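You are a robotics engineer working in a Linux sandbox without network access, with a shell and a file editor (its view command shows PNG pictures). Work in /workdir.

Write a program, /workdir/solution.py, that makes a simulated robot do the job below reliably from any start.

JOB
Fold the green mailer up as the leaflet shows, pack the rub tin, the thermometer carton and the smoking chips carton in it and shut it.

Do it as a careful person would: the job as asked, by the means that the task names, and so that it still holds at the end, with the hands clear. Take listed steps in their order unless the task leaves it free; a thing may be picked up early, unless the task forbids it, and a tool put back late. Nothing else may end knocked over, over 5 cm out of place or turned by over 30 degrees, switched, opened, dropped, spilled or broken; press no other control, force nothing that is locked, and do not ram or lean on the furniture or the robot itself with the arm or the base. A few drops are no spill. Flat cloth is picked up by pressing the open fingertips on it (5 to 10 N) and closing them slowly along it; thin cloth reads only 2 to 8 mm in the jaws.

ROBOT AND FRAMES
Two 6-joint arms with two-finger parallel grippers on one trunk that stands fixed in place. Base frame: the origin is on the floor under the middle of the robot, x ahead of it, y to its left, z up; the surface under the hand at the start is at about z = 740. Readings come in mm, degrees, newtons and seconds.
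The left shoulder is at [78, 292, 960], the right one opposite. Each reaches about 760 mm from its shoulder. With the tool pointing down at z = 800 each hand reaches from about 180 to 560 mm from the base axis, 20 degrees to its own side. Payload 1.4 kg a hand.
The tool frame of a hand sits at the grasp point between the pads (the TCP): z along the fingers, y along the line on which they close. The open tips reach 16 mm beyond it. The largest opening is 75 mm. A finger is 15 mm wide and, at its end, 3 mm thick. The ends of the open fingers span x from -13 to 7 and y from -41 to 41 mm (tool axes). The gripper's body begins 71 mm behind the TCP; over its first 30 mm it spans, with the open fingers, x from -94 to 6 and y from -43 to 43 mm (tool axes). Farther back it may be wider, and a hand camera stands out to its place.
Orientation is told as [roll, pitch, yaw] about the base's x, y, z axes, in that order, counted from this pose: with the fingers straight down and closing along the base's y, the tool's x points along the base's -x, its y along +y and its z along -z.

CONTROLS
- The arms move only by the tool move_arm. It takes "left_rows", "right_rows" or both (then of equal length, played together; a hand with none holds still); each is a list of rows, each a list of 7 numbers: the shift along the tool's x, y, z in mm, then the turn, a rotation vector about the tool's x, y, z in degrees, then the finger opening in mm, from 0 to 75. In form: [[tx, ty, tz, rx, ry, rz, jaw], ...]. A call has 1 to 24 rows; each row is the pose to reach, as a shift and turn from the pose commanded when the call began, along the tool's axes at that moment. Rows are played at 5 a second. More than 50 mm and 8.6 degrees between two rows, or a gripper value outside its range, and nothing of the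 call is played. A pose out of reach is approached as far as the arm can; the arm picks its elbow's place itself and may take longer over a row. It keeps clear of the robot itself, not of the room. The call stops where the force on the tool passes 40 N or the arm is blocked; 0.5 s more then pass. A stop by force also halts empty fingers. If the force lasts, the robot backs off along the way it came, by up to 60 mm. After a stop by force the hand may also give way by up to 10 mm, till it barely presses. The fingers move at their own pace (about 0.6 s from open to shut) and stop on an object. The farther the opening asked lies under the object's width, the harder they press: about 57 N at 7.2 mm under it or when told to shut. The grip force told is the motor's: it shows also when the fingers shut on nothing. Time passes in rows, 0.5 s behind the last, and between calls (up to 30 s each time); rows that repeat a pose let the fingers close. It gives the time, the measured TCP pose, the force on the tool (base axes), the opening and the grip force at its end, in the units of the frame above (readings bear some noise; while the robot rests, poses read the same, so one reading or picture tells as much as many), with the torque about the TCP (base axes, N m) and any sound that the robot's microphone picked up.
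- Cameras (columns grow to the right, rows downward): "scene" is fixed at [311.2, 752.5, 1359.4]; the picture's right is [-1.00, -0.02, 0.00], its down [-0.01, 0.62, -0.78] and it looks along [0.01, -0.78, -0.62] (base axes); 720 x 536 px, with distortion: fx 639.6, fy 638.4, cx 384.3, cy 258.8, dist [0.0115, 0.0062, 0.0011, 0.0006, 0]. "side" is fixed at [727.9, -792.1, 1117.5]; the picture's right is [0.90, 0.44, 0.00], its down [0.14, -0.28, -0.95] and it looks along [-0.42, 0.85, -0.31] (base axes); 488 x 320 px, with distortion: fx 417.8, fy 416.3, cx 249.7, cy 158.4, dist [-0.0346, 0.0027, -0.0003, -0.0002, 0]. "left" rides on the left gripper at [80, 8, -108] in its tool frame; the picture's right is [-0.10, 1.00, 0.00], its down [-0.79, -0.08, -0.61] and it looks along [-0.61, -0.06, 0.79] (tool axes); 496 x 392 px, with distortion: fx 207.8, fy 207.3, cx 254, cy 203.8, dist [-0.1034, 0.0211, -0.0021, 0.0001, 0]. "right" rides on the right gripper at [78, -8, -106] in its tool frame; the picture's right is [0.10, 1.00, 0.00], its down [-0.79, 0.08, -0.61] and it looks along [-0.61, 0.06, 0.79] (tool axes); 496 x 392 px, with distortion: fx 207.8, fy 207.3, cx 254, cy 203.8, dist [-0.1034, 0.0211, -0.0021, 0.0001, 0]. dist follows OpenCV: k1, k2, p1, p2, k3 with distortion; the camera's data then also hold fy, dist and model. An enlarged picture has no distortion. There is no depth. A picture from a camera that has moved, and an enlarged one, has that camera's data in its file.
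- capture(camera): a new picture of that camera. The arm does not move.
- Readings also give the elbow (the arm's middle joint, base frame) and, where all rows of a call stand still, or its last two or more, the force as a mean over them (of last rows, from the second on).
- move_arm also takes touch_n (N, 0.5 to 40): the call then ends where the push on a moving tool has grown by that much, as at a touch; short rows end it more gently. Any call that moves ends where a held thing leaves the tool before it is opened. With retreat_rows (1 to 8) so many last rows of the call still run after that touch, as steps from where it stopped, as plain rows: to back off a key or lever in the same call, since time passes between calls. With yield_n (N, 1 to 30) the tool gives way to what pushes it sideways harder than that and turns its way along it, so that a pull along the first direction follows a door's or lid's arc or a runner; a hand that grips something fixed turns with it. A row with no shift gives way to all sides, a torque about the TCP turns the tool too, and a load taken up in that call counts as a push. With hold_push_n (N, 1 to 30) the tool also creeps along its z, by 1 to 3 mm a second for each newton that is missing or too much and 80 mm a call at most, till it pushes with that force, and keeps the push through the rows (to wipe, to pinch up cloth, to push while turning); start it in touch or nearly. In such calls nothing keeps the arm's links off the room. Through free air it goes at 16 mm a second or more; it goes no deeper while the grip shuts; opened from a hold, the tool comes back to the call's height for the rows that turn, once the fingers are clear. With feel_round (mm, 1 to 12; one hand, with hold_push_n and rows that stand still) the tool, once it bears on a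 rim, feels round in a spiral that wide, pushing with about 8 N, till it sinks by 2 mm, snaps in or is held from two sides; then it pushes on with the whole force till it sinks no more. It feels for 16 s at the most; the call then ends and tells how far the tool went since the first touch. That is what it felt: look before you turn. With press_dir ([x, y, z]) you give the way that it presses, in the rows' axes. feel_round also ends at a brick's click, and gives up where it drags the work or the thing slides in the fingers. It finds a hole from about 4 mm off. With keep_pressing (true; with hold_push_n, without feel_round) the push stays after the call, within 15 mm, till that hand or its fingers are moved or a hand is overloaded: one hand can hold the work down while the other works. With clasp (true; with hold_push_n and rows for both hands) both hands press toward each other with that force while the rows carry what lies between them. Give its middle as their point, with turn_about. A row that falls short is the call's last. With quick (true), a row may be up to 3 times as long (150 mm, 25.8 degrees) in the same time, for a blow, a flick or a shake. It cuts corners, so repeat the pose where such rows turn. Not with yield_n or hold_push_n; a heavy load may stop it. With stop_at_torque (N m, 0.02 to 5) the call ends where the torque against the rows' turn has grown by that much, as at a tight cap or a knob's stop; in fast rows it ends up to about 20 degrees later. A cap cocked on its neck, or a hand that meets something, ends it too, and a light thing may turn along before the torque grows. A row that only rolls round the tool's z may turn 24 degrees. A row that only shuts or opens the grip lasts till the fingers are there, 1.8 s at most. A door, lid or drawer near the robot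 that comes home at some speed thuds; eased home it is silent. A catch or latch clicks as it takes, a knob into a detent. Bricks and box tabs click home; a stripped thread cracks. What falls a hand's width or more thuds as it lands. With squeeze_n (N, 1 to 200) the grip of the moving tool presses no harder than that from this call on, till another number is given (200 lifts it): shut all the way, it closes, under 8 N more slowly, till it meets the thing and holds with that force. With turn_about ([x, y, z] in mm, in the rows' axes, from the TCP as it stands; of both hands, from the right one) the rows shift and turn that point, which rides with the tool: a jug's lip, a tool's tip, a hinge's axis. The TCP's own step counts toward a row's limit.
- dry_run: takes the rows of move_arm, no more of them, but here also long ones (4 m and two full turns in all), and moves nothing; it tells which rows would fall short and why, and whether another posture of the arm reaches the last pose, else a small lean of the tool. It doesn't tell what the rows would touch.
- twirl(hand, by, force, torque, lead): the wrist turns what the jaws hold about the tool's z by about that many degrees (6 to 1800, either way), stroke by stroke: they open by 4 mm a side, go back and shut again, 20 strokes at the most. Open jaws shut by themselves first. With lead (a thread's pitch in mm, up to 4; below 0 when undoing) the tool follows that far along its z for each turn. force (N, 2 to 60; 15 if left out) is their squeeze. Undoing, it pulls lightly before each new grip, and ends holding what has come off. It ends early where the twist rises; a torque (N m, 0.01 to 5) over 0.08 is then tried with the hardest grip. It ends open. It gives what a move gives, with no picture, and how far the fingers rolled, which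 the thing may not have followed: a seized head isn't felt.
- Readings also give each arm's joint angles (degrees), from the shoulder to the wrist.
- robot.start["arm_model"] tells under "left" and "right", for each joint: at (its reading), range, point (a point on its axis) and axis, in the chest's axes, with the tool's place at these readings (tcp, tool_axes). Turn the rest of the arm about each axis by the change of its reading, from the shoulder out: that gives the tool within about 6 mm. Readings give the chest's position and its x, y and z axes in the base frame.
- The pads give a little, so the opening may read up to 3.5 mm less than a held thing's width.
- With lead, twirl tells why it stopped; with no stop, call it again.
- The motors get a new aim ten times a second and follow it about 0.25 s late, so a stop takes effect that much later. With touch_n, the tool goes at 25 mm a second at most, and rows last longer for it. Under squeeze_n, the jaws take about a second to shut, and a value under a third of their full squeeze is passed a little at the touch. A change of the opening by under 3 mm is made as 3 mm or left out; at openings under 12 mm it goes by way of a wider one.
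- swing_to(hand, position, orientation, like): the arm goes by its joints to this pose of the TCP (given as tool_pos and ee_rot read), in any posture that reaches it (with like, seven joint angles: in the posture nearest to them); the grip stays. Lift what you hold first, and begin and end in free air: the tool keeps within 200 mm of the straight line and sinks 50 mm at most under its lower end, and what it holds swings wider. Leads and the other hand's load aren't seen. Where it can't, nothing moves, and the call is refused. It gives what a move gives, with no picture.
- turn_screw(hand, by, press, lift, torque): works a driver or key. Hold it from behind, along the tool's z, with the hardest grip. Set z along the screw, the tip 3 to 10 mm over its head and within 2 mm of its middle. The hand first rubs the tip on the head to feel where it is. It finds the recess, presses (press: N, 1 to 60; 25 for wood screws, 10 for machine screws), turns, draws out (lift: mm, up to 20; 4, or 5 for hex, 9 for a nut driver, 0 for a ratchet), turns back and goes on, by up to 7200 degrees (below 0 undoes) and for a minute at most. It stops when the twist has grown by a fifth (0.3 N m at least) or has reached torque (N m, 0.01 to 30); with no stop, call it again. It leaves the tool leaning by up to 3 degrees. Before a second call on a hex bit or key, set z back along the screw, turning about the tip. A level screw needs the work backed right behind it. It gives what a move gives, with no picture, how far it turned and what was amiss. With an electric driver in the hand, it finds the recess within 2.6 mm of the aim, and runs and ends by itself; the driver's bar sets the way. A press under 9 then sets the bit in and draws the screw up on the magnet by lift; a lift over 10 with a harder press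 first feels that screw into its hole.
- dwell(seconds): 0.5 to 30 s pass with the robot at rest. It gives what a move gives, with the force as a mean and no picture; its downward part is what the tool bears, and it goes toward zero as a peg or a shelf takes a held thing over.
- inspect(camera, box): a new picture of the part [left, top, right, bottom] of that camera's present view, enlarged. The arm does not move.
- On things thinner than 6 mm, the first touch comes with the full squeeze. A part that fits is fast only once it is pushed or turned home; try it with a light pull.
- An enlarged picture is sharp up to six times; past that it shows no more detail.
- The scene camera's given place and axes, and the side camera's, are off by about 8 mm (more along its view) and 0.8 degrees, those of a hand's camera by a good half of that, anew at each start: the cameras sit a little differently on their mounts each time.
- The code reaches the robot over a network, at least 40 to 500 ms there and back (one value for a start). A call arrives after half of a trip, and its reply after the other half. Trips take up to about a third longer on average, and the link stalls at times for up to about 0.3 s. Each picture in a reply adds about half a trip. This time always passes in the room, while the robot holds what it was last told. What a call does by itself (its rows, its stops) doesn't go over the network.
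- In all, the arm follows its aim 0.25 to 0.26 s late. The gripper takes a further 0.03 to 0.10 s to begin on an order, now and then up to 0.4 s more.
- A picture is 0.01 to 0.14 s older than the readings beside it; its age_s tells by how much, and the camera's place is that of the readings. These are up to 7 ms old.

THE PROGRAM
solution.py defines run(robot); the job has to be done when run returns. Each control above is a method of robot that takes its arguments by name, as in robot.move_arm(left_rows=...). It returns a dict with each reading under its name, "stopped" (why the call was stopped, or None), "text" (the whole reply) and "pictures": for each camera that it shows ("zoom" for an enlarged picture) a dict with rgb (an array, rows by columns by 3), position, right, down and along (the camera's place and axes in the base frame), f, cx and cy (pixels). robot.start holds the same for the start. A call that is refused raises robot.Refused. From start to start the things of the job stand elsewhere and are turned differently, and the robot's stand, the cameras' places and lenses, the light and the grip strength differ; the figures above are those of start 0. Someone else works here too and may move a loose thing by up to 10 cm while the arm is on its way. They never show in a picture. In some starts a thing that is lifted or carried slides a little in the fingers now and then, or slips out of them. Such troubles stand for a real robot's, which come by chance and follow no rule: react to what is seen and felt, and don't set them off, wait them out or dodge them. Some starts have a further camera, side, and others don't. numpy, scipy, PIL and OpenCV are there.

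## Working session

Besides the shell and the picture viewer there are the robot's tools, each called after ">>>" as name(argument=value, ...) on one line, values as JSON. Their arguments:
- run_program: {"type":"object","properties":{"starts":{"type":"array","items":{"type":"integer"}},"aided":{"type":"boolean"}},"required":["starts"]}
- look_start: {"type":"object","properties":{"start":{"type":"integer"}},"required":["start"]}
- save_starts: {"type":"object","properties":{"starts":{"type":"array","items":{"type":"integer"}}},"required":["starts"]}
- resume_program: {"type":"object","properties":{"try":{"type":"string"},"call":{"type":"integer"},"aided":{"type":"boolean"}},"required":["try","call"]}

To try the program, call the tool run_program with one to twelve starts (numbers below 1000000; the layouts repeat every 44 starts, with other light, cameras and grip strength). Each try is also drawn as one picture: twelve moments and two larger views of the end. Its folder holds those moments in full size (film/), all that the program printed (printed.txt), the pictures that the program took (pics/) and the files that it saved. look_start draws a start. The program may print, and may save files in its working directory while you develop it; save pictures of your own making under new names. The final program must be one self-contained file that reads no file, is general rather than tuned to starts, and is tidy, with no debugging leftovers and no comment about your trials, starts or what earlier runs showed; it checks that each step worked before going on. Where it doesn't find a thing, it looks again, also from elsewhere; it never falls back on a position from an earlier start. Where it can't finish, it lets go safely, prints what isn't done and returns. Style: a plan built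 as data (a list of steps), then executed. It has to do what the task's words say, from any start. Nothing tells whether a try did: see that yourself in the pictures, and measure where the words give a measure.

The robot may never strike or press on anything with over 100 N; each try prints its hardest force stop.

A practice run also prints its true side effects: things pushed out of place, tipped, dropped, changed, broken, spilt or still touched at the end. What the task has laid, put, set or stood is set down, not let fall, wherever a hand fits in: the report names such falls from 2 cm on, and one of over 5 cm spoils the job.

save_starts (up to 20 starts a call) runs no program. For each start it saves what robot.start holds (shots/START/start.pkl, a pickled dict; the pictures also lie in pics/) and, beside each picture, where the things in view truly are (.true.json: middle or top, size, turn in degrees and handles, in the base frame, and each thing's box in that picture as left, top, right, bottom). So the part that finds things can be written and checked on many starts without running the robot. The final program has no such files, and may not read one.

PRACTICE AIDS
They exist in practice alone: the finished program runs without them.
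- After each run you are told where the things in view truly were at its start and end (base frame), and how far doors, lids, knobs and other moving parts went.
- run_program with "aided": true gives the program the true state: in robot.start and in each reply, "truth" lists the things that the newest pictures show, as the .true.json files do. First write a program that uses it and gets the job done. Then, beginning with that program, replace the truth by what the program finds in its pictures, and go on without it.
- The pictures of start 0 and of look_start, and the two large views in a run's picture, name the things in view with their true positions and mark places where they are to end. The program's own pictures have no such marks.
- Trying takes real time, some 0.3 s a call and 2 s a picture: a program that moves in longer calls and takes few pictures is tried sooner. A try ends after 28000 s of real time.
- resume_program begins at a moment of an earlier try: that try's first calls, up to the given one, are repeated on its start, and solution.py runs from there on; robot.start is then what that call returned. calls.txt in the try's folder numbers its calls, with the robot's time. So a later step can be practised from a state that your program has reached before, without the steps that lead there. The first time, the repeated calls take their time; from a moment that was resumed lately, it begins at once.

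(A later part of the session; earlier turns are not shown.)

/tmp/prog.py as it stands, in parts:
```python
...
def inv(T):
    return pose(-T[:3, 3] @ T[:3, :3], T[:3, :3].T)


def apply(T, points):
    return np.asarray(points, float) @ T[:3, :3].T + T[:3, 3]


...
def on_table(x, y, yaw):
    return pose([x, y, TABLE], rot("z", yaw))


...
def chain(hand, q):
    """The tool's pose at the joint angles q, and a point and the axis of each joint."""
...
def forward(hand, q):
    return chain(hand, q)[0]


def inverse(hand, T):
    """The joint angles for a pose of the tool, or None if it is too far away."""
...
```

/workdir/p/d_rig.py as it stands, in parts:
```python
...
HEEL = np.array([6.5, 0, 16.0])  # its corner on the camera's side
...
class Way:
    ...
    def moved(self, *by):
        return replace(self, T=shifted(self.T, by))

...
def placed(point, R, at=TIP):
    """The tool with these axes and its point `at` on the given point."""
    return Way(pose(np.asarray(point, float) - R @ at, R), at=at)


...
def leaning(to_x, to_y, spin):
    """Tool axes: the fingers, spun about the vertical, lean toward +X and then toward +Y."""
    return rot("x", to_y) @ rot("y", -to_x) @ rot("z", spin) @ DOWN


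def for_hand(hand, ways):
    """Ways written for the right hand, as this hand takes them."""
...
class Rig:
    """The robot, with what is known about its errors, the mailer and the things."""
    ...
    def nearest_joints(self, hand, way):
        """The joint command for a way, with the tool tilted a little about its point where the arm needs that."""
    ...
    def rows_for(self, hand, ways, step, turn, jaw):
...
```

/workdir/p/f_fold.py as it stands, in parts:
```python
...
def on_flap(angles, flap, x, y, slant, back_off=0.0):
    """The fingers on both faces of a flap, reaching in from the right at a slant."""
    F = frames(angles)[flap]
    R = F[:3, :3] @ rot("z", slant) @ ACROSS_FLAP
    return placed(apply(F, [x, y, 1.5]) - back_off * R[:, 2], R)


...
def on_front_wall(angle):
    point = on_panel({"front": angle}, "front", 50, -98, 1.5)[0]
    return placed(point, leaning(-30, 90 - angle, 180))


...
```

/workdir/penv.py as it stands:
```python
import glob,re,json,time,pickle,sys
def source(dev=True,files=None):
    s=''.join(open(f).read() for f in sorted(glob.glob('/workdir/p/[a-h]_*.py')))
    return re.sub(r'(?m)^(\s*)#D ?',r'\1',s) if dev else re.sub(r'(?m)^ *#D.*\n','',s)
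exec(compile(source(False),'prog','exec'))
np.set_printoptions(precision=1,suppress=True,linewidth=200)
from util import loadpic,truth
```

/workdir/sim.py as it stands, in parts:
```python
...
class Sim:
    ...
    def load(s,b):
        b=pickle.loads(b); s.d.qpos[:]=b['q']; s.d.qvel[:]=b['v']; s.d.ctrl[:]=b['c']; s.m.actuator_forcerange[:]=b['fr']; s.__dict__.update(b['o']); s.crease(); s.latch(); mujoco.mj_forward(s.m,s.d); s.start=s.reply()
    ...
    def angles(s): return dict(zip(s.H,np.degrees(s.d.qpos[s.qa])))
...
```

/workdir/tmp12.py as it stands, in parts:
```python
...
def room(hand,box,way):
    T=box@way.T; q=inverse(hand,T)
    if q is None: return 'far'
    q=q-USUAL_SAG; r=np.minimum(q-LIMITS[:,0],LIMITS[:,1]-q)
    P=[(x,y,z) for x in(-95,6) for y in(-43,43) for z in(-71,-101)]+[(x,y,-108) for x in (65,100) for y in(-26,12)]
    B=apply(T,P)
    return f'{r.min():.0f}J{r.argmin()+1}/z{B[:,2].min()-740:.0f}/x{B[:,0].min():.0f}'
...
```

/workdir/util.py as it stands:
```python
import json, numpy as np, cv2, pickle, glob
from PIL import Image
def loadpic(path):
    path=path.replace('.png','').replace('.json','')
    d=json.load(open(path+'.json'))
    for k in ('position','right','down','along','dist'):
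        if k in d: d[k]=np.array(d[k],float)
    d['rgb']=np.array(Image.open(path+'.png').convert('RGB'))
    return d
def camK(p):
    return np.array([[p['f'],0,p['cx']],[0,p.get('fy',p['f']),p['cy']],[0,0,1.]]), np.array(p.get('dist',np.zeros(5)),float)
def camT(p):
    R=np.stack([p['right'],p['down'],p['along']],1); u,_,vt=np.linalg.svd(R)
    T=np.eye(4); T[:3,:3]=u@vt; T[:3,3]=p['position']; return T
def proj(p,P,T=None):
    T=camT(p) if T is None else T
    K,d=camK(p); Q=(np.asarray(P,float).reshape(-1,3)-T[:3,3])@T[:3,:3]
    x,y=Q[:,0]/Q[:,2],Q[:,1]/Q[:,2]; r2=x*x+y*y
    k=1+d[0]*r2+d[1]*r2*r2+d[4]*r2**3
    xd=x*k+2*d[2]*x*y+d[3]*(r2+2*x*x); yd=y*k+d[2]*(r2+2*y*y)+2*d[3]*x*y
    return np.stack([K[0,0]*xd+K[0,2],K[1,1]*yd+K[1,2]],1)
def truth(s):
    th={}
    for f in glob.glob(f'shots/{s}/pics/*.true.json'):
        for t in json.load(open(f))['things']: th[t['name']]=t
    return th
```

```bash
cd /workdir && cat p/c_vision.py | sed -n 215,329p; cat tmp12.py | head -30
```

```text
    """The camera's pose in the flat blank's frame, from the guess T; None if too little is seen."""
    mask = (view.green > 0.5).astype(np.uint8)
    outlines = [c[:, 0] for c in cv2.findContours(mask, cv2.RETR_EXTERNAL, cv2.CHAIN_APPROX_NONE)[0]
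                if cv2.contourArea(c) > 1500]
    if not outlines:
        return None
    pixels = np.vstack(outlines).astype(float)
    pixels = pixels[view.within(pixels)]
    slope = np.gradient(cv2.GaussianBlur(mask.astype(np.float32), (0, 0), 2))[::-1]
    out = -np.stack([sample(s, pixels) for s in slope], 1)
    out /= np.linalg.norm(out, axis=1, keepdims=True) + 1e-9
    offset, contrast = view.edge_offset(pixels, out)
    light = view.smooth.mean(2)
    keep = (sample(light, pixels + 5 * out) > 0.62 * sample(light, pixels - 4 * out)) & (contrast > 6)
    if keep.sum() < 300:
        return None
    pixels, out = (pixels + offset[:, None] * out)[keep], out[keep]
    rays = [view.rays(p) for p in (pixels, pixels + out, pixels + np.c_[-out[:, 1], out[:, 0]])]
    for scale in np.repeat([40, 20, 8, 3, 1.2, 0.7], 4):
        points, beyond, ahead = (view.cast(r, 3, T)[:, :2] for r in rays)
        normals = (ahead - points)[:, ::-1] * [1, -1]
        normals /= np.linalg.norm(normals, axis=1, keepdims=True) + 1e-9
        grain = ((beyond - points) * normals).sum(1)
        normals, grain = normals * np.sign(grain)[:, None], np.maximum(np.abs(grain), 1e-3)
        nearest = cKDTree(np.c_[BLANK_POINTS, BLANK_NORMALS * scale]).query(np.c_[points, normals * scale])[1]
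        target, across = BLANK_POINTS[nearest], BLANK_NORMALS[nearest]
        use = ((np.linalg.norm(points - T[:2, 3], axis=1) < 650) & ((normals * across).sum(1) > 0.6)
               & (np.linalg.norm(points - target, axis=1) < 3 * scale * np.maximum(grain, 1) + 1))

        def errors(x):
            moved = view.cast(rays[0][use], 3, T @ twist(x))[:, :2]
            return ((moved - target[use]) * across[use]).sum(1) / grain[use]

        error = errors(np.zeros(6))
        J = np.stack([(errors(1e-3 * e) - error) / 1e-3 for e in np.eye(6)], 1)
        weight = 1 / (1 + (error / scale) ** 2)
        damping = np.diag([1, 1, 1, 9, 9, 9]) * 0.02 * scale ** 2
        T = T @ twist(-np.linalg.solve(J.T @ (J * weight[:, None]) + damping, J.T @ (weight * error)))
    return T if (np.abs(error) < 1).sum() > 300 else None


def fingertip_pixels(expected, brightness):
    """The ends of the dark fingers near the expected pixels."""
    tips = []
    for corner in expected.astype(int) - 25:
        window = brightness[corner[1]:corner[1] + 65, corner[0]:corner[0] + 51]
        window = cv2.resize(window, None, fx=4, fy=4, interpolation=cv2.INTER_CUBIC)
        labels = ndimage.label(window < (np.percentile(window[-60:], 10) + np.median(window[:60])) / 2)[0]
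        rows, columns = np.nonzero(labels == np.bincount(labels[-1], labels[-1] > 0).argmax())
        tips.append(corner - 0.5 + np.array([columns[rows < rows.min() + 6].mean() + 0.5, rows.min()]) / 4)
    return np.array(tips)


def blobs_of(view, thing):
    """Outlines of the patches of the thing's colour, for bold and for pale colour."""
    brightness = view.smooth.mean(2)
    grey = (np.ptp(view.smooth, axis=2) < 0.3 * brightness) & (brightness > np.median(brightness))
    cast = np.median(view.smooth[grey], 0) if grey.sum() > 500 else np.ones(3)
    balanced = view.smooth * np.float32(cast.mean() / cast)
    hue, _, value = cv2.split(cv2.cvtColor(balanced, cv2.COLOR_RGB2HSV))
    colour = np.ptp(balanced, axis=2) / (value + 10) * (np.abs(wrapped(hue - thing.hue)) < thing.hue_spread)
    for level in (0.55, 0.38, 0.24, 0.14):
        mask = cv2.morphologyEx((colour > level).astype(np.uint8), cv2.MORPH_CLOSE, np.ones((5, 5)))
        mask = cv2.morphologyEx(mask, cv2.MORPH_OPEN, np.ones((3, 3)))
        for outline in cv2.findContours(mask, cv2.RETR_EXTERNAL, cv2.CHAIN_APPROX_SIMPLE)[0]:
            if cv2.contourArea(outline) > 120:
                yield cv2.convexHull(outline)[:, 0].astype(float), cv2.contourArea(outline)


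COMPASS = np.array([cs(a) for a in range(0, 360, 10)]).T


def outline_errors(view, hull, corners):
    """By how many pixels a patch falls short of a body's corners, all the way round."""
    local = apply(inv(view.T), corners)
    body = local[:, :2] / np.maximum(local[:, 2:], 1)
    return ((body @ COMPASS).max(0) - (view.rays(hull)[:, :2] @ COMPASS).max(0)) * view.focal[0] - 0.5


def find_thing(view, thing, floor=TABLE):
    """The thing lying level at this height: (how far off it may be, its pose), or None."""
    found = []
    length, width, height = thing.size
    for hull, area in blobs_of(view, thing):
        top = view.cast(view.rays(hull), floor + height / 2)
        (x, y), sides, yaw = cv2.minAreaRect(top[:, :2].astype(np.float32))
        if not (0.75 < max(sides) / length < 1.45 and 0.6 < min(sides) / width < 2 and 100 < x < 760
                and abs(y) < 620 and area > 0.6 * cv2.contourArea(hull.astype(np.float32))):
            continue

        def place(p):
            return pose([p[0], p[1], floor], rot("z", p[2]))

        fit = least_squares(lambda p: outline_errors(view, hull, apply(place(p), thing.corners())),
                            [x, y, yaw + 90 * (sides[0] < sides[1])], loss="soft_l1")
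        grain = np.linalg.norm(top.mean(0) - view.T[:3, 3]) / view.focal[0]
        misfit = np.sqrt(np.mean(fit.fun ** 2)) * grain
        if misfit < 3 + grain:
            found.append((misfit + grain, place(fit.x)))
    return min(found, key=lambda f: f[0], default=None)


def leaflet_distance(view, box):
    """The x of the nearest green picture of the leaflet, as if it lay on the table; None if unseen."""
    rows, columns = np.nonzero(cv2.erode((view.green > 0.3).astype(np.uint8), np.ones((3, 3))))
    if not len(rows):
        return None
    points = view.cast(view.rays(np.c_[columns, rows]), TABLE)
    local = apply(inv(box), points)[:, :2]
    distance, nearest = cKDTree(BLANK_POINTS).query(local)
    off_blank = (distance > 30) & (((local - BLANK_POINTS[nearest]) * BLANK_NORMALS[nearest]).sum(1) > 0)
    ahead = points[off_blank & (points[:, 0] > 500) & (points[:, 0] < 1000) & (np.abs(points[:, 1]) < 420), 0]
    return np.sort(ahead)[5] if len(ahead) > 100 else None


exec(open('penv.py').read())
def room(hand,box,way):
    T=box@way.T; q=inverse(hand,T)
    if q is None: return 'far'
    q=q-USUAL_SAG; r=np.minimum(q-LIMITS[:,0],LIMITS[:,1]-q)
    P=[(x,y,z) for x in(-95,6) for y in(-43,43) for z in(-71,-101)]+[(x,y,-108) for x in (65,100) for y in(-26,12)]
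    B=apply(T,P)
    return f'{r.min():.0f}J{r.argmin()+1}/z{B[:,2].min()-740:.0f}/x{B[:,0].min():.0f}'
for wall,flap,X,Y,xs in (('back','right_wing',121,180,(290,376)),('front','right_front_ear',129,-86,(430,))):
 for slant in (-25,0,25):
  for bx in xs:
    box=on_table(bx,0,-90)
    print(wall,slant,bx,[room('right',box,on_flap({wall:a,flap:f},flap,X,Y,slant)) for a,f in ((0,30),(15,28),(35,15),(55,0),(75,-15),(95,-15))])
print(on_flap({'right_wing':0},'right_wing',120,180,25).T[:3,:3])
```

```bash
cd /workdir && cat penv.py; sed -n 95,164p p/a_geom.py; sed -n 68,77p runs/061_start16/log.txt | cut -c1-160; ls runs/061_start16/; grep -h "blocked" runs/0[3-6]*/log.txt | cut -c1-110 | sort | uniq -c | sort -rn | head
```

```text
import glob,re,json,time,pickle,sys
def source(dev=True,files=None):
    s=''.join(open(f).read() for f in sorted(glob.glob('/workdir/p/[a-h]_*.py')))
    return re.sub(r'(?m)^(\s*)#D ?',r'\1',s) if dev else re.sub(r'(?m)^ *#D.*\n','',s)
exec(compile(source(False),'prog','exec'))
np.set_printoptions(precision=1,suppress=True,linewidth=200)
from util import loadpic,truth
def wrapped(angle, period=360):
    return (angle + period / 2) % period - period / 2


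def keyed(t, keys):
    """The columns of a table of key values, read at t in its first column."""
    keys = np.array(keys, float)
    return [np.interp(t, keys[:, 0], column) for column in keys.T[1:]]


# ---------------------------------------------------------------- the arms

LIMITS = np.array([[-148, 173], [-88, 118], [2, 175], [-88, 88], [2, 178], [-118, 118]], float)
STRAIGHT = np.array([0, 0, 90, 90, 90, 0.0])
STIFFNESS = np.array([75, 75, 75, 12, 10, 9.0])  # N m per radian
USUAL_SAG = np.array([0, -2, 1, -2, 0, 0.0])  # true joint angles less their readings


def chain(hand, q):
    """The tool's pose at the joint angles q, and a point and the axis of each joint."""
    s = HANDS[hand]
    points = np.array([[60, 300 * s, 919], [80, 300 * s, 960], [80, 300 * s, 1224],
                       [325, 300 * s, 1284], [325, 300 * s, 1210], [325, 300 * s, 1210]], float)
    axes = np.array([[0, 0, -s], [0, 1, 0], [0, 1, 0], [0, 1, 0], [s, 0, 0], [0, 0, s]], float)
    T, joints = np.eye(4), []
    for point, axis, angle in zip(points, axes, q - STRAIGHT):
        joints.append((apply(T, point), T[:3, :3] @ axis))
        T = T @ turned(rot(axis, angle), point)
    return T @ pose([281, 300 * s, 1043.7], DOWN), joints


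def forward(hand, q):
    return chain(hand, q)[0]


def inverse(hand, T):
    """The joint angles for a pose of the tool, or None if it is too far away."""
    s = HANDS[hand]
    wrist = apply(T, [-44, 0, -166.3]) - [60, 300 * s, 960]
    heading = np.degrees(np.arctan2(wrist[1], wrist[0]))
    out, across, up = T[:3, 2] @ rot("z", heading)
    pitch = np.degrees(np.arctan2(up, out))
    target = np.array([np.hypot(*wrist[:2]) - 20, wrist[2]]) - 74 * np.array(cs(pitch))
    upper, lower, span = 264, np.hypot(245, 60), np.linalg.norm(target)
    cosine = (upper ** 2 + span ** 2 - lower ** 2) / (2 * upper * span)
    if abs(cosine) > 1:
        return None
    first = np.degrees(np.arctan2(target[1], target[0]) + np.arccos(cosine))
    rest = target - upper * np.array(cs(first))
    second = np.degrees(np.arctan2(rest[1], rest[0]) - np.arctan2(60, 245))
    q = np.array([-s * heading, 90 - first, first - second, wrapped(second - pitch),
                  90 + s * np.degrees(np.arcsin(across)), 0.0])
    q[5] = -s * yaw_of(inv(forward(hand, q)) @ T)
    return q


def joint_room(q):
    """How far the joint nearest to its limit is from it."""
    return -99.0 if q is None else min((q - LIMITS[:, 0]).min(), (LIMITS[:, 1] - q).min())


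def read_pose(reply, hand):
    roll, pitch, yaw = reply[hand + "_ee_rot"]
    return pose(reply[hand + "_tool_pos"], rot("z", yaw) @ rot("y", pitch) @ rot("x", roll) @ DOWN)


def read_joints(reply, hand):
    return np.array(reply[hand + "_joint angles"], float)[[0, 1, 3, 4, 5, 6]]


  look rs 574/13 e 8,-1,0 d 0,0,2 0,0,0 l=-1 bw=90!151 fw=19 rfe=16 {low=-0 rfe=15 fw=19}
## 11 stand the front wall up t=403.1 {}
  look lrs 916/42 e 8,-3,0 d 0,0,1 0,0,2 0,0,-1 fw=19 bw=91!151 l=-1 {}
  look r 243/12 e 8,-2,-1 d 0,0,-2 fw=19 bw=90 {bw=89 l=1}
  bear 155 a=155 f=23.5 r -9,3,22 e 3,1,-9 F -1,-5,16 w0 {x=426 lfe=-64 rfe=-64 fw=159}
  look rs 578/10 e 8,-2,0 d 0,1,2 0,-2,0 l=-1 fw=95 bw=91 lfe=-30!-34 rfe=-36 {lfe=-34 rfe=-34 fw=93}
## 12 fold the right ears in t=458.1 {}
  look lr 513/68 e 8,-2,0 d 0,-1,2 0,1,2 fw=95 bw=91 l=-2 {}
  STOP stopped in row 7 (left hand): the arm was blocked (forearm on something outside); the commanded pose is now the measured one
  TROUBLE stopped in row 7 (left hand): the arm was blocked (forearm on something outside); the commanded pose is now the measured one {}
calls.txt
film
film.png
log.txt
pics
printed.txt
solution.py
step0.pkl
step1.pkl
step10.pkl
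step11.pkl
step12.pkl
step12r.pkl
step13.pkl
step14.pkl
step15.pkl
step16.pkl
step17.pkl
step17r.pkl
step17rr.pkl
step17rrr.pkl
step2.pkl
step3.pkl
step4.pkl
step5.pkl
step6.pkl
step7.pkl
step8.pkl
step9.pkl
      2   TROUBLE stopped in row 7 (left hand): the arm was blocked (forearm on something outside); the commanded pose
      2   STOP stopped in row 7 (left hand): the arm was blocked (forearm on something outside); the commanded pose is
      1 STOP stopped in row 9 (right hand): the arm was blocked (forearm on something outside); the commanded pose is 
      1 STOP stopped in row 4 (right hand): the arm was blocked; the commanded pose is now the measured one
      1   TROUBLE stopped in row 8 (right hand): the arm was blocked (hand on something outside); the commanded pose i
      1   TROUBLE stopped in row 4 (right hand): the arm was blocked; the commanded pose is now the measured one {}
      1   TROUBLE stopped in row 1 (left hand): the arm was blocked (hand on something outside); the commanded pose is
      1   STOP stopped in row 8 (right hand): the arm was blocked (hand on something outside); the commanded pose is n
      1   STOP stopped in row 4 (right hand): the arm was blocked; the commanded pose is now the measured one
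      1   STOP stopped in row 1 (left hand): the arm was blocked (hand on something outside); the commanded pose is no
```

```bash
cd /workdir && cat > tmp16.py <<'E'
exec(open('penv.py').read())
for run,k in (('061_start16','12'),('061_start16','12r'),('061_start0','12'),('061_start5','12')):
    st=pickle.load(open(f'runs/{run}/step{k}.pkl','rb')); rig=Rig.__new__(Rig); rig.__dict__.update(st); rig.goal={}
    print(run,k,rig.box[:2,3],rig.angles['front'],rig.jaw)
    park_way=for_hand('left',placed([185, -40, 150], leaning(-15, 0, 160), HEEL))
    rig.command['left']=forward('left',rig.nearest_joints('left',park_way))
    w=for_hand('left',on_front_wall(rig.angles['front']))
    rows=rig.rows_for('left',[w.moved(0,0,60),w],35,7.5,40)
    for T,j in rows[5:8]:
        q=inverse('left',T); J=chain('left',q+rig.sag['left'])[1]
        print(len(rows),q,apply(inv(rig.box),T[:3,3]),'J4',apply(inv(rig.box),J[3][0]),'J5',apply(inv(rig.box),J[4][0]))
E
python3 tmp16.py; grep -l "forearm" runs/0[3-6]*/log.txt
```

```text
061_start16 12 [434.   -0.4] 95.40795712219754 {'left': np.float64(66.0), 'right': np.float64(0.0)}
6 [ 30.3  35.3 102.5  32.3  62.5 -53. ] [-62.7 -53.2  55.6] J4 [-111.2  -44.1  298.2] J5 [-102.6  -30.2  226. ]
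061_start16 12r [433.8  -0.3] 95.05494739206188 {'left': np.float64(55.2), 'right': np.float64(14.0)}
6 [ 30.3  34.9 103.3  31.7  62.6 -53.1] [-63.8 -53.7  55. ] J4 [-112.5  -45.9  297.6] J5 [-103.7  -31.8  225.5]
061_start0 12 [432.3  -0.1] 95.12738539240746 {'left': np.float64(66.0), 'right': np.float64(0.0)}
6 [ 29.5  35.2 103.2  31.6  61.2 -53.2] [-65.  -49.7  55. ] J4 [-111.6  -46.2  298.7] J5 [-102.1  -31.6  226.7]
061_start5 12 [431.6   0.3] 95.12118576116092 {'left': np.float64(66.0), 'right': np.float64(0.0)}
6 [ 30.   35.1 102.9  31.5  61.6 -54.4] [-60.2 -48.8  56.5] J4 [-111.   -45.6  297.8] J5 [-102.5  -31.7  225.6]
runs/030_start16/log.txt
runs/061_start0/log.txt
runs/061_start16/log.txt
```

View /workdir/runs/061_start16/film.png

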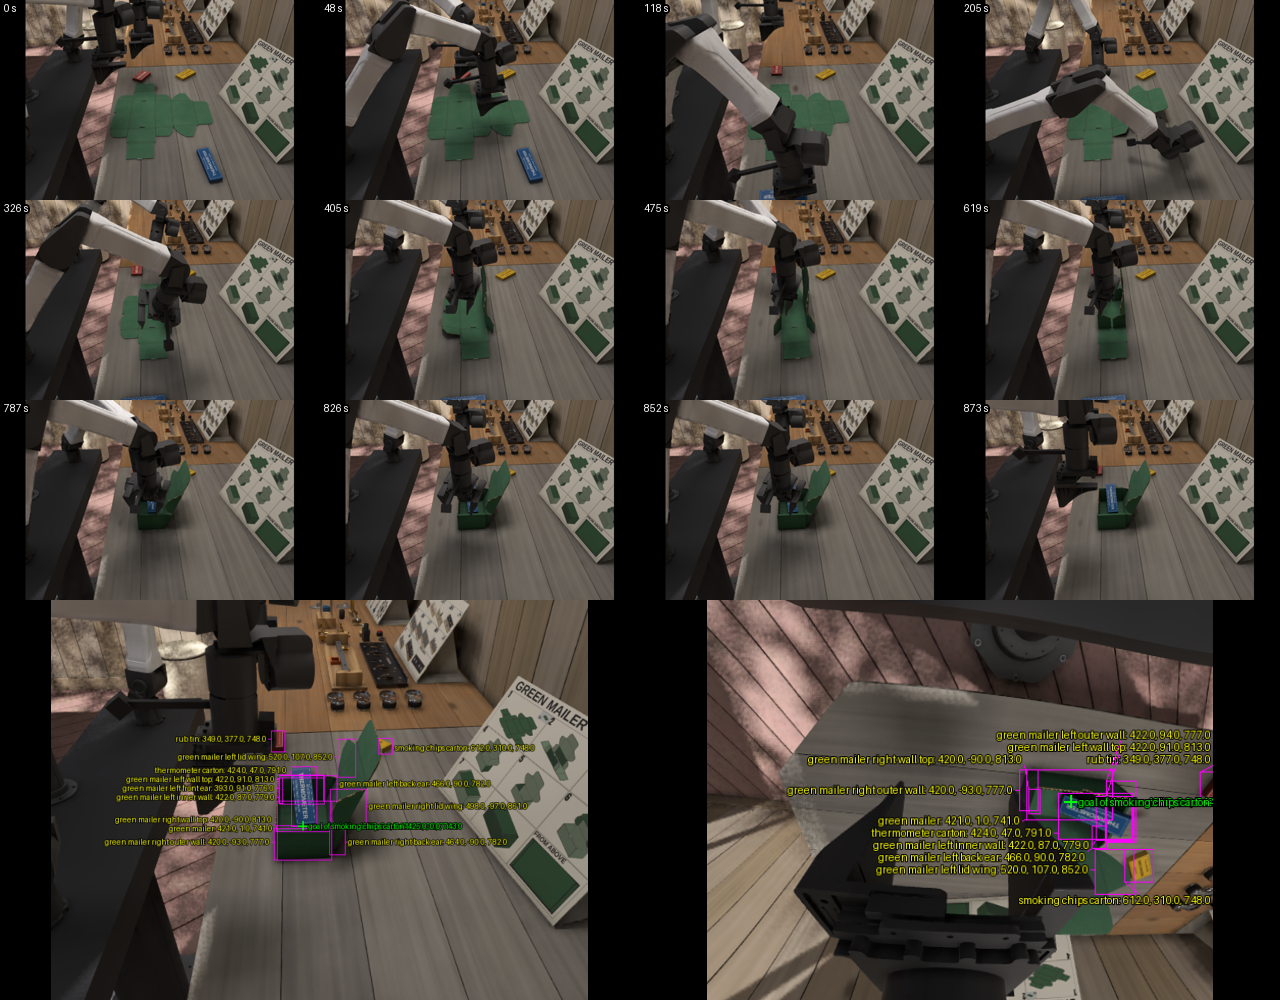

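```bash
cd /workdir && cat > tmp17.py <<'E'
exec(open('tmp12.py').read().split('for wall,flap')[0])
for bx in (382,360,430):
  box=on_table(bx,0,-90)
  for back in (90,105):
   for slant in (20,35,45):
    print(bx,back,slant,[room('right',box,on_flap({'back':back,'right_wing':f},'right_wing',122,176,slant)) .split('/')[0] for f in (13,0,-10,-20,-27,-35)], room('right',box,on_flap({'back':back,'right_wing':0},'right_wing',122,176,slant,60)))
E
python3 tmp17.py; grep -n "free_to\|leaflet" runs/061_start*/log.txt | cut -c1-100
```

```text
382 90 20 ['24J5', '18J5', '10J6', '-11J6', '-29J4', 'far'] 13J6/z95/x391
382 90 35 ['39J5', '34J5', '25J6', '8J6', '-5J4', '-22J4'] 29J6/z150/x391
382 90 45 ['49J5', '44J5', '30J4', '15J4', '5J4', '-8J4'] 29J4/z186/x391
382 105 20 ['26J5', '19J5', '12J6', '-8J6', '-18J6', '-26J6'] 9J6/z89/x321
382 105 35 ['33J3', '37J5', '27J6', '12J6', '2J6', '-7J6'] 30J6/z142/x313
382 105 45 ['38J3', '47J6', '33J6', '20J6', '11J6', '3J6'] 38J6/z176/x310
360 90 20 ['25J5', '18J5', '10J6', '-11J6', '-21J6', '-39J4'] 12J6/z95/x369
360 90 35 ['39J5', '34J5', '25J6', '9J6', '-1J6', '-13J4'] 29J6/z150/x369
360 90 45 ['49J5', '44J5', '31J6', '18J6', '9J6', '-2J4'] 32J4/z186/x369
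360 105 20 ['22J3', '19J5', '12J6', '-8J6', '-17J6', '-25J6'] 8J6/z89/x299
360 105 35 ['28J3', '37J5', '28J6', '13J6', '3J6', '-6J6'] 30J6/z142/x291
360 105 45 ['33J3', '44J3', '34J6', '21J6', '13J6', '4J6'] 39J6/z176/x288
430 90 20 ['24J5', '18J5', '8J4', 'far', 'far', 'far'] 15J6/z95/x439
430 90 35 ['38J5', '34J5', '19J4', '-5J4', 'far', 'far'] 24J4/z150/x439
430 90 45 ['48J5', '38J4', '21J4', '3J4', '-13J4', 'far'] 23J4/z186/x439
430 105 20 ['25J5', '19J5', '10J6', '-10J6', '-19J6', '-27J6'] 12J6/z89/x369
430 105 35 ['41J5', '36J5', '25J6', '10J6', '0J6', '-9J6'] 29J6/z142/x361
430 105 45 ['49J3', '45J6', '31J6', '18J6', '9J6', '0J6'] 37J6/z176/x358
runs/061_start0/log.txt:9:  leaflet 633,634,624,615,635,646 633.4105256417297
runs/061_start12/log.txt:9:  leaflet 678,725,647,676,673,669 674.6017087035839
runs/061_start16/log.txt:9:  leaflet 820,790,849,825,831 825.0290631227385
runs/061_start23/log.txt:9:  leaflet 681,687,641,667,694,686 683.7172970634037
runs/061_start38/log.txt:9:  leaflet 740,744,719,736,748,750 742.0829551682614
runs/061_start5/log.txt:9:  leaflet 842,517,527,836,839,507 715.6709344250833
```

```bash
cd /workdir && sed -n 1,60p p/c_vision.py; grep -n "def sound" -A4 p/c_vision.py; grep -n "sound" p/c_vision.py | head; grep -B3 -A2 "would meet" runs/061_start12/log.txt | cut -c1-150 | head -12; ls runs/061_start16/pics | grep -E "^4(6|7|8)[0-9].*png" | tr '\n' ' '
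```

```text
# ---------------------------------------------------------------- pictures

def sample(image, pixels):
    return ndimage.map_coordinates(image, [pixels[..., 1], pixels[..., 0]], order=1, mode="nearest")


def told_pose(picture):
    """The camera's pose as the picture's data give it."""
    u, _, vt = np.linalg.svd(np.stack([picture[k] for k in ("right", "down", "along")], 1))
    return pose(picture["position"], u @ vt)


class View:
    """A picture with the camera's pose T. A fit may move T by slack (mm, degrees about pivot)."""

    def __init__(self, picture, T, slack, pivot, from_hand):
        self.rgb, self.T, self.slack, self.pivot, self.from_hand = picture["rgb"], T, slack, pivot, from_hand
        self.focal = np.array([picture["f"], picture.get("fy", picture["f"])], float)
        self.centre = np.array([picture["cx"], picture["cy"]], float)
        self.distortion = np.array(picture.get("dist", np.zeros(5)), float)
        self.smooth = cv2.GaussianBlur(self.rgb.astype(np.float32), (0, 0), 0.7)
        self.excess = self.smooth @ np.float32([-0.75, 1, -0.25])
        self.green = np.clip((self.excess / (self.smooth.mean(2) + 20) - 0.1) / 0.2, 0, 1)
        self.slope = np.gradient(cv2.GaussianBlur(self.green, (0, 0), 1.2))[::-1]
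        light = self.smooth.max(2)
        self.dark = np.float32((light < 0.5 * np.percentile(light, 75)) & (self.green < 0.5))

    def project(self, points, T=None):
        local = apply(inv(self.T if T is None else T), points)
        x, y = (local[..., i] / np.maximum(local[..., 2], 1) for i in (0, 1))
        r2 = np.minimum(x * x + y * y, 4)
        k1, k2, p1, p2, k3 = self.distortion
        gain = 1 + r2 * (k1 + r2 * (k2 + r2 * k3))
        bent = np.stack([x * gain + 2 * p1 * x * y + p2 * (r2 + 2 * x * x),
                         y * gain + 2 * p2 * x * y + p1 * (r2 + 2 * y * y)], -1)
        return bent * self.focal + self.centre

    def rays(self, pixels):
        """In the camera's frame, with unit depth."""
        bent = (np.reshape(pixels, (-1, 1, 2)) - self.centre) / self.focal
        flat = cv2.undistortPointsIter(bent, np.eye(3), self.distortion, None, None, (3, 30, 1e-9))
        return np.c_[flat[:, 0], np.ones(len(flat))]

    def cast(self, rays, height, T=None):
        """Where rays meet the level plane at this height."""
        T = self.T if T is None else T
        way = rays @ T[:3, :3].T
        return T[:3, 3] + way * ((height - T[2, 3]) / np.minimum(way[:, 2], -1e-3))[:, None]

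    def within(self, pixels, border=3):
        return (pixels > border).all(-1) & (pixels < np.array(self.green.shape[::-1]) - 1 - border).all(-1)

    def edge_offset(self, pixels, normals):
        """How far along each normal the green ends, to a fraction of a pixel, and its contrast."""
        profile = sample(self.excess, pixels[:, None] + np.arange(-3, 3.1, 0.5)[:, None] * normals[:, None])
        inside, outside = profile[:, :2].mean(1), profile[:, -2:].mean(1)
        share = (profile - outside[:, None]) / np.maximum(inside - outside, 1)[:, None]
        return 0.5 * np.clip(share, 0, 1).sum(1) - 3.25, inside - outside

    def nearest_edge(self, pixels, normals, reach):
137:    def sound(self):
138-        return self.matched > 80 and self.matched > 1.5 * self.missed
139-
140-
141-def fit_mailer(views, box, angles, free, slack):
137:    def sound(self):
  look lr 793/61 e 12,-2,-1 d 0,0,-1 0,0,2 bw=94!153 l=-2!2 {}
  look rs 770/33 e 13,-1,-1 d 0,0,2 -1,1,1 l=-2 bw=93!153 fw=2 rfe=-1 {}
  look r 293/18 e 13,-1,-1 d 0,0,1 {}
  STOP right hand out of reach, approached as far as the arm can: row 7 (row 7: the arm would meet the robot's body; short by 11.0 mm and 2.0 degrees)
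  TROUBLE right hand out of reach, approached as far as the arm can: row 7 (row 7: the arm would meet the robot's body; short by 11.0 mm and 2.0 degre
## 10r start the front wall t=364.6 {bw=92 l=1}
  look lr 819/68 e 12,-2,-1 d 1,0,0 0,0,2 bw=93 l=-1 {}
476_left.png 477_right.png 478_scene.png 479_side.png 481_right.png 
```

```bash
cd /workdir && ls runs/061_start16/pics | grep png | tail -62 | head -30 | tr '\n' ' '; awk '/^## 10 /,/^## 11 /' runs/061_start12/log.txt | cut -c1-150; python3 - <<'E'
import glob,json
fs=sorted(glob.glob('/workdir/runs/061_start16/pics/49*_right.json')); print(fs); print(json.load(open(fs[0])).keys())
E
```

```text
423_right.png 446_left.png 447_right.png 448_scene.png 453_left.png 476_left.png 477_right.png 478_scene.png 479_side.png 481_right.png 491_left.png 492_right.png 501_right.png 505_left.png 514_left.png 515_right.png 516_scene.png 517_side.png 519_right.png 522_left.png 525_left.png 526_right.png 527_scene.png 528_side.png 530_left.png 531_right.png 533_left.png 534_right.png 535_scene.png 536_side.png ## 10 start the front wall t=327.7 {}
  look lr 793/61 e 12,-2,-1 d 0,0,-1 0,0,2 bw=94!153 l=-2!2 {}
  look rs 770/33 e 13,-1,-1 d 0,0,2 -1,1,1 l=-2 bw=93!153 fw=2 rfe=-1 {}
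  look r 293/18 e 13,-1,-1 d 0,0,1 {}
  STOP right hand out of reach, approached as far as the arm can: row 7 (row 7: the arm would meet the robot's body; short by 11.0 mm and 2.0 degrees)
  TROUBLE right hand out of reach, approached as far as the arm can: row 7 (row 7: the arm would meet the robot's body; short by 11.0 mm and 2.0 degre
## 10r start the front wall t=364.6 {bw=92 l=1}
  look lr 819/68 e 12,-2,-1 d 1,0,0 0,0,2 bw=93 l=-1 {}
  look rs 785/29 e 14,-2,-1 d 0,0,3 0,0,0 l=-2 bw=93 fw=1 rfe=-1 {}
  look r 320/15 e 13,-1,-1 d 0,0,0 {}
  pinched r 44,-73,-3 e 12,-4,-8 F -3,-1,27 w35 {}
  look rs 784/27 e 14,-2,-1 d 0,0,2 0,0,0 l=-2 bw=94 fw=-0 rfe=1 {}
  look r 356/16 e 14,-1,-1 d 0,0,0 {}
  pinched r 64,-81,3 e 5,-4,-2 F -1,0,24 w62 {rfe=33}
  look rs 785/30 e 14,-2,-1 d 0,0,2 0,0,0 l=-2 bw=94 fw=-1 rfe=11 {rfe=11}
  look r 395/20 e 14,1,-2 d 0,0,2 rfe=11 {}
  under r 101,-77,19 e -5,5,6 F -1,0,0 w21 {tilt=2 low=2 rfe=19}
  gripped r 103,-77,19 e -7,5,6 F -1,0,0 w2 {rfe=25}
  lifted r 106,-53,38 e -5,6,5 F -1,-4,0 w2 {x=424 low=-4 lwt=2 liw=3 fw=54 rfe=27}
  look rs 759/16 e 12,-1,0 d 0,0,2 -1,1,0 l=-3!1 bw=93 fw=20 rfe=12 {tilt=0 low=-0 lwt=-0 liw=0 fw=18 rfe=13}
## 11 stand the front wall up t=474.3 {}
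['/workdir/runs/061_start16/pics/492_right.json']
dict_keys(['position', 'right', 'down', 'along', 'f', 'cx', 'cy', 'fy', 'dist', 'model', 'age_s'])
```

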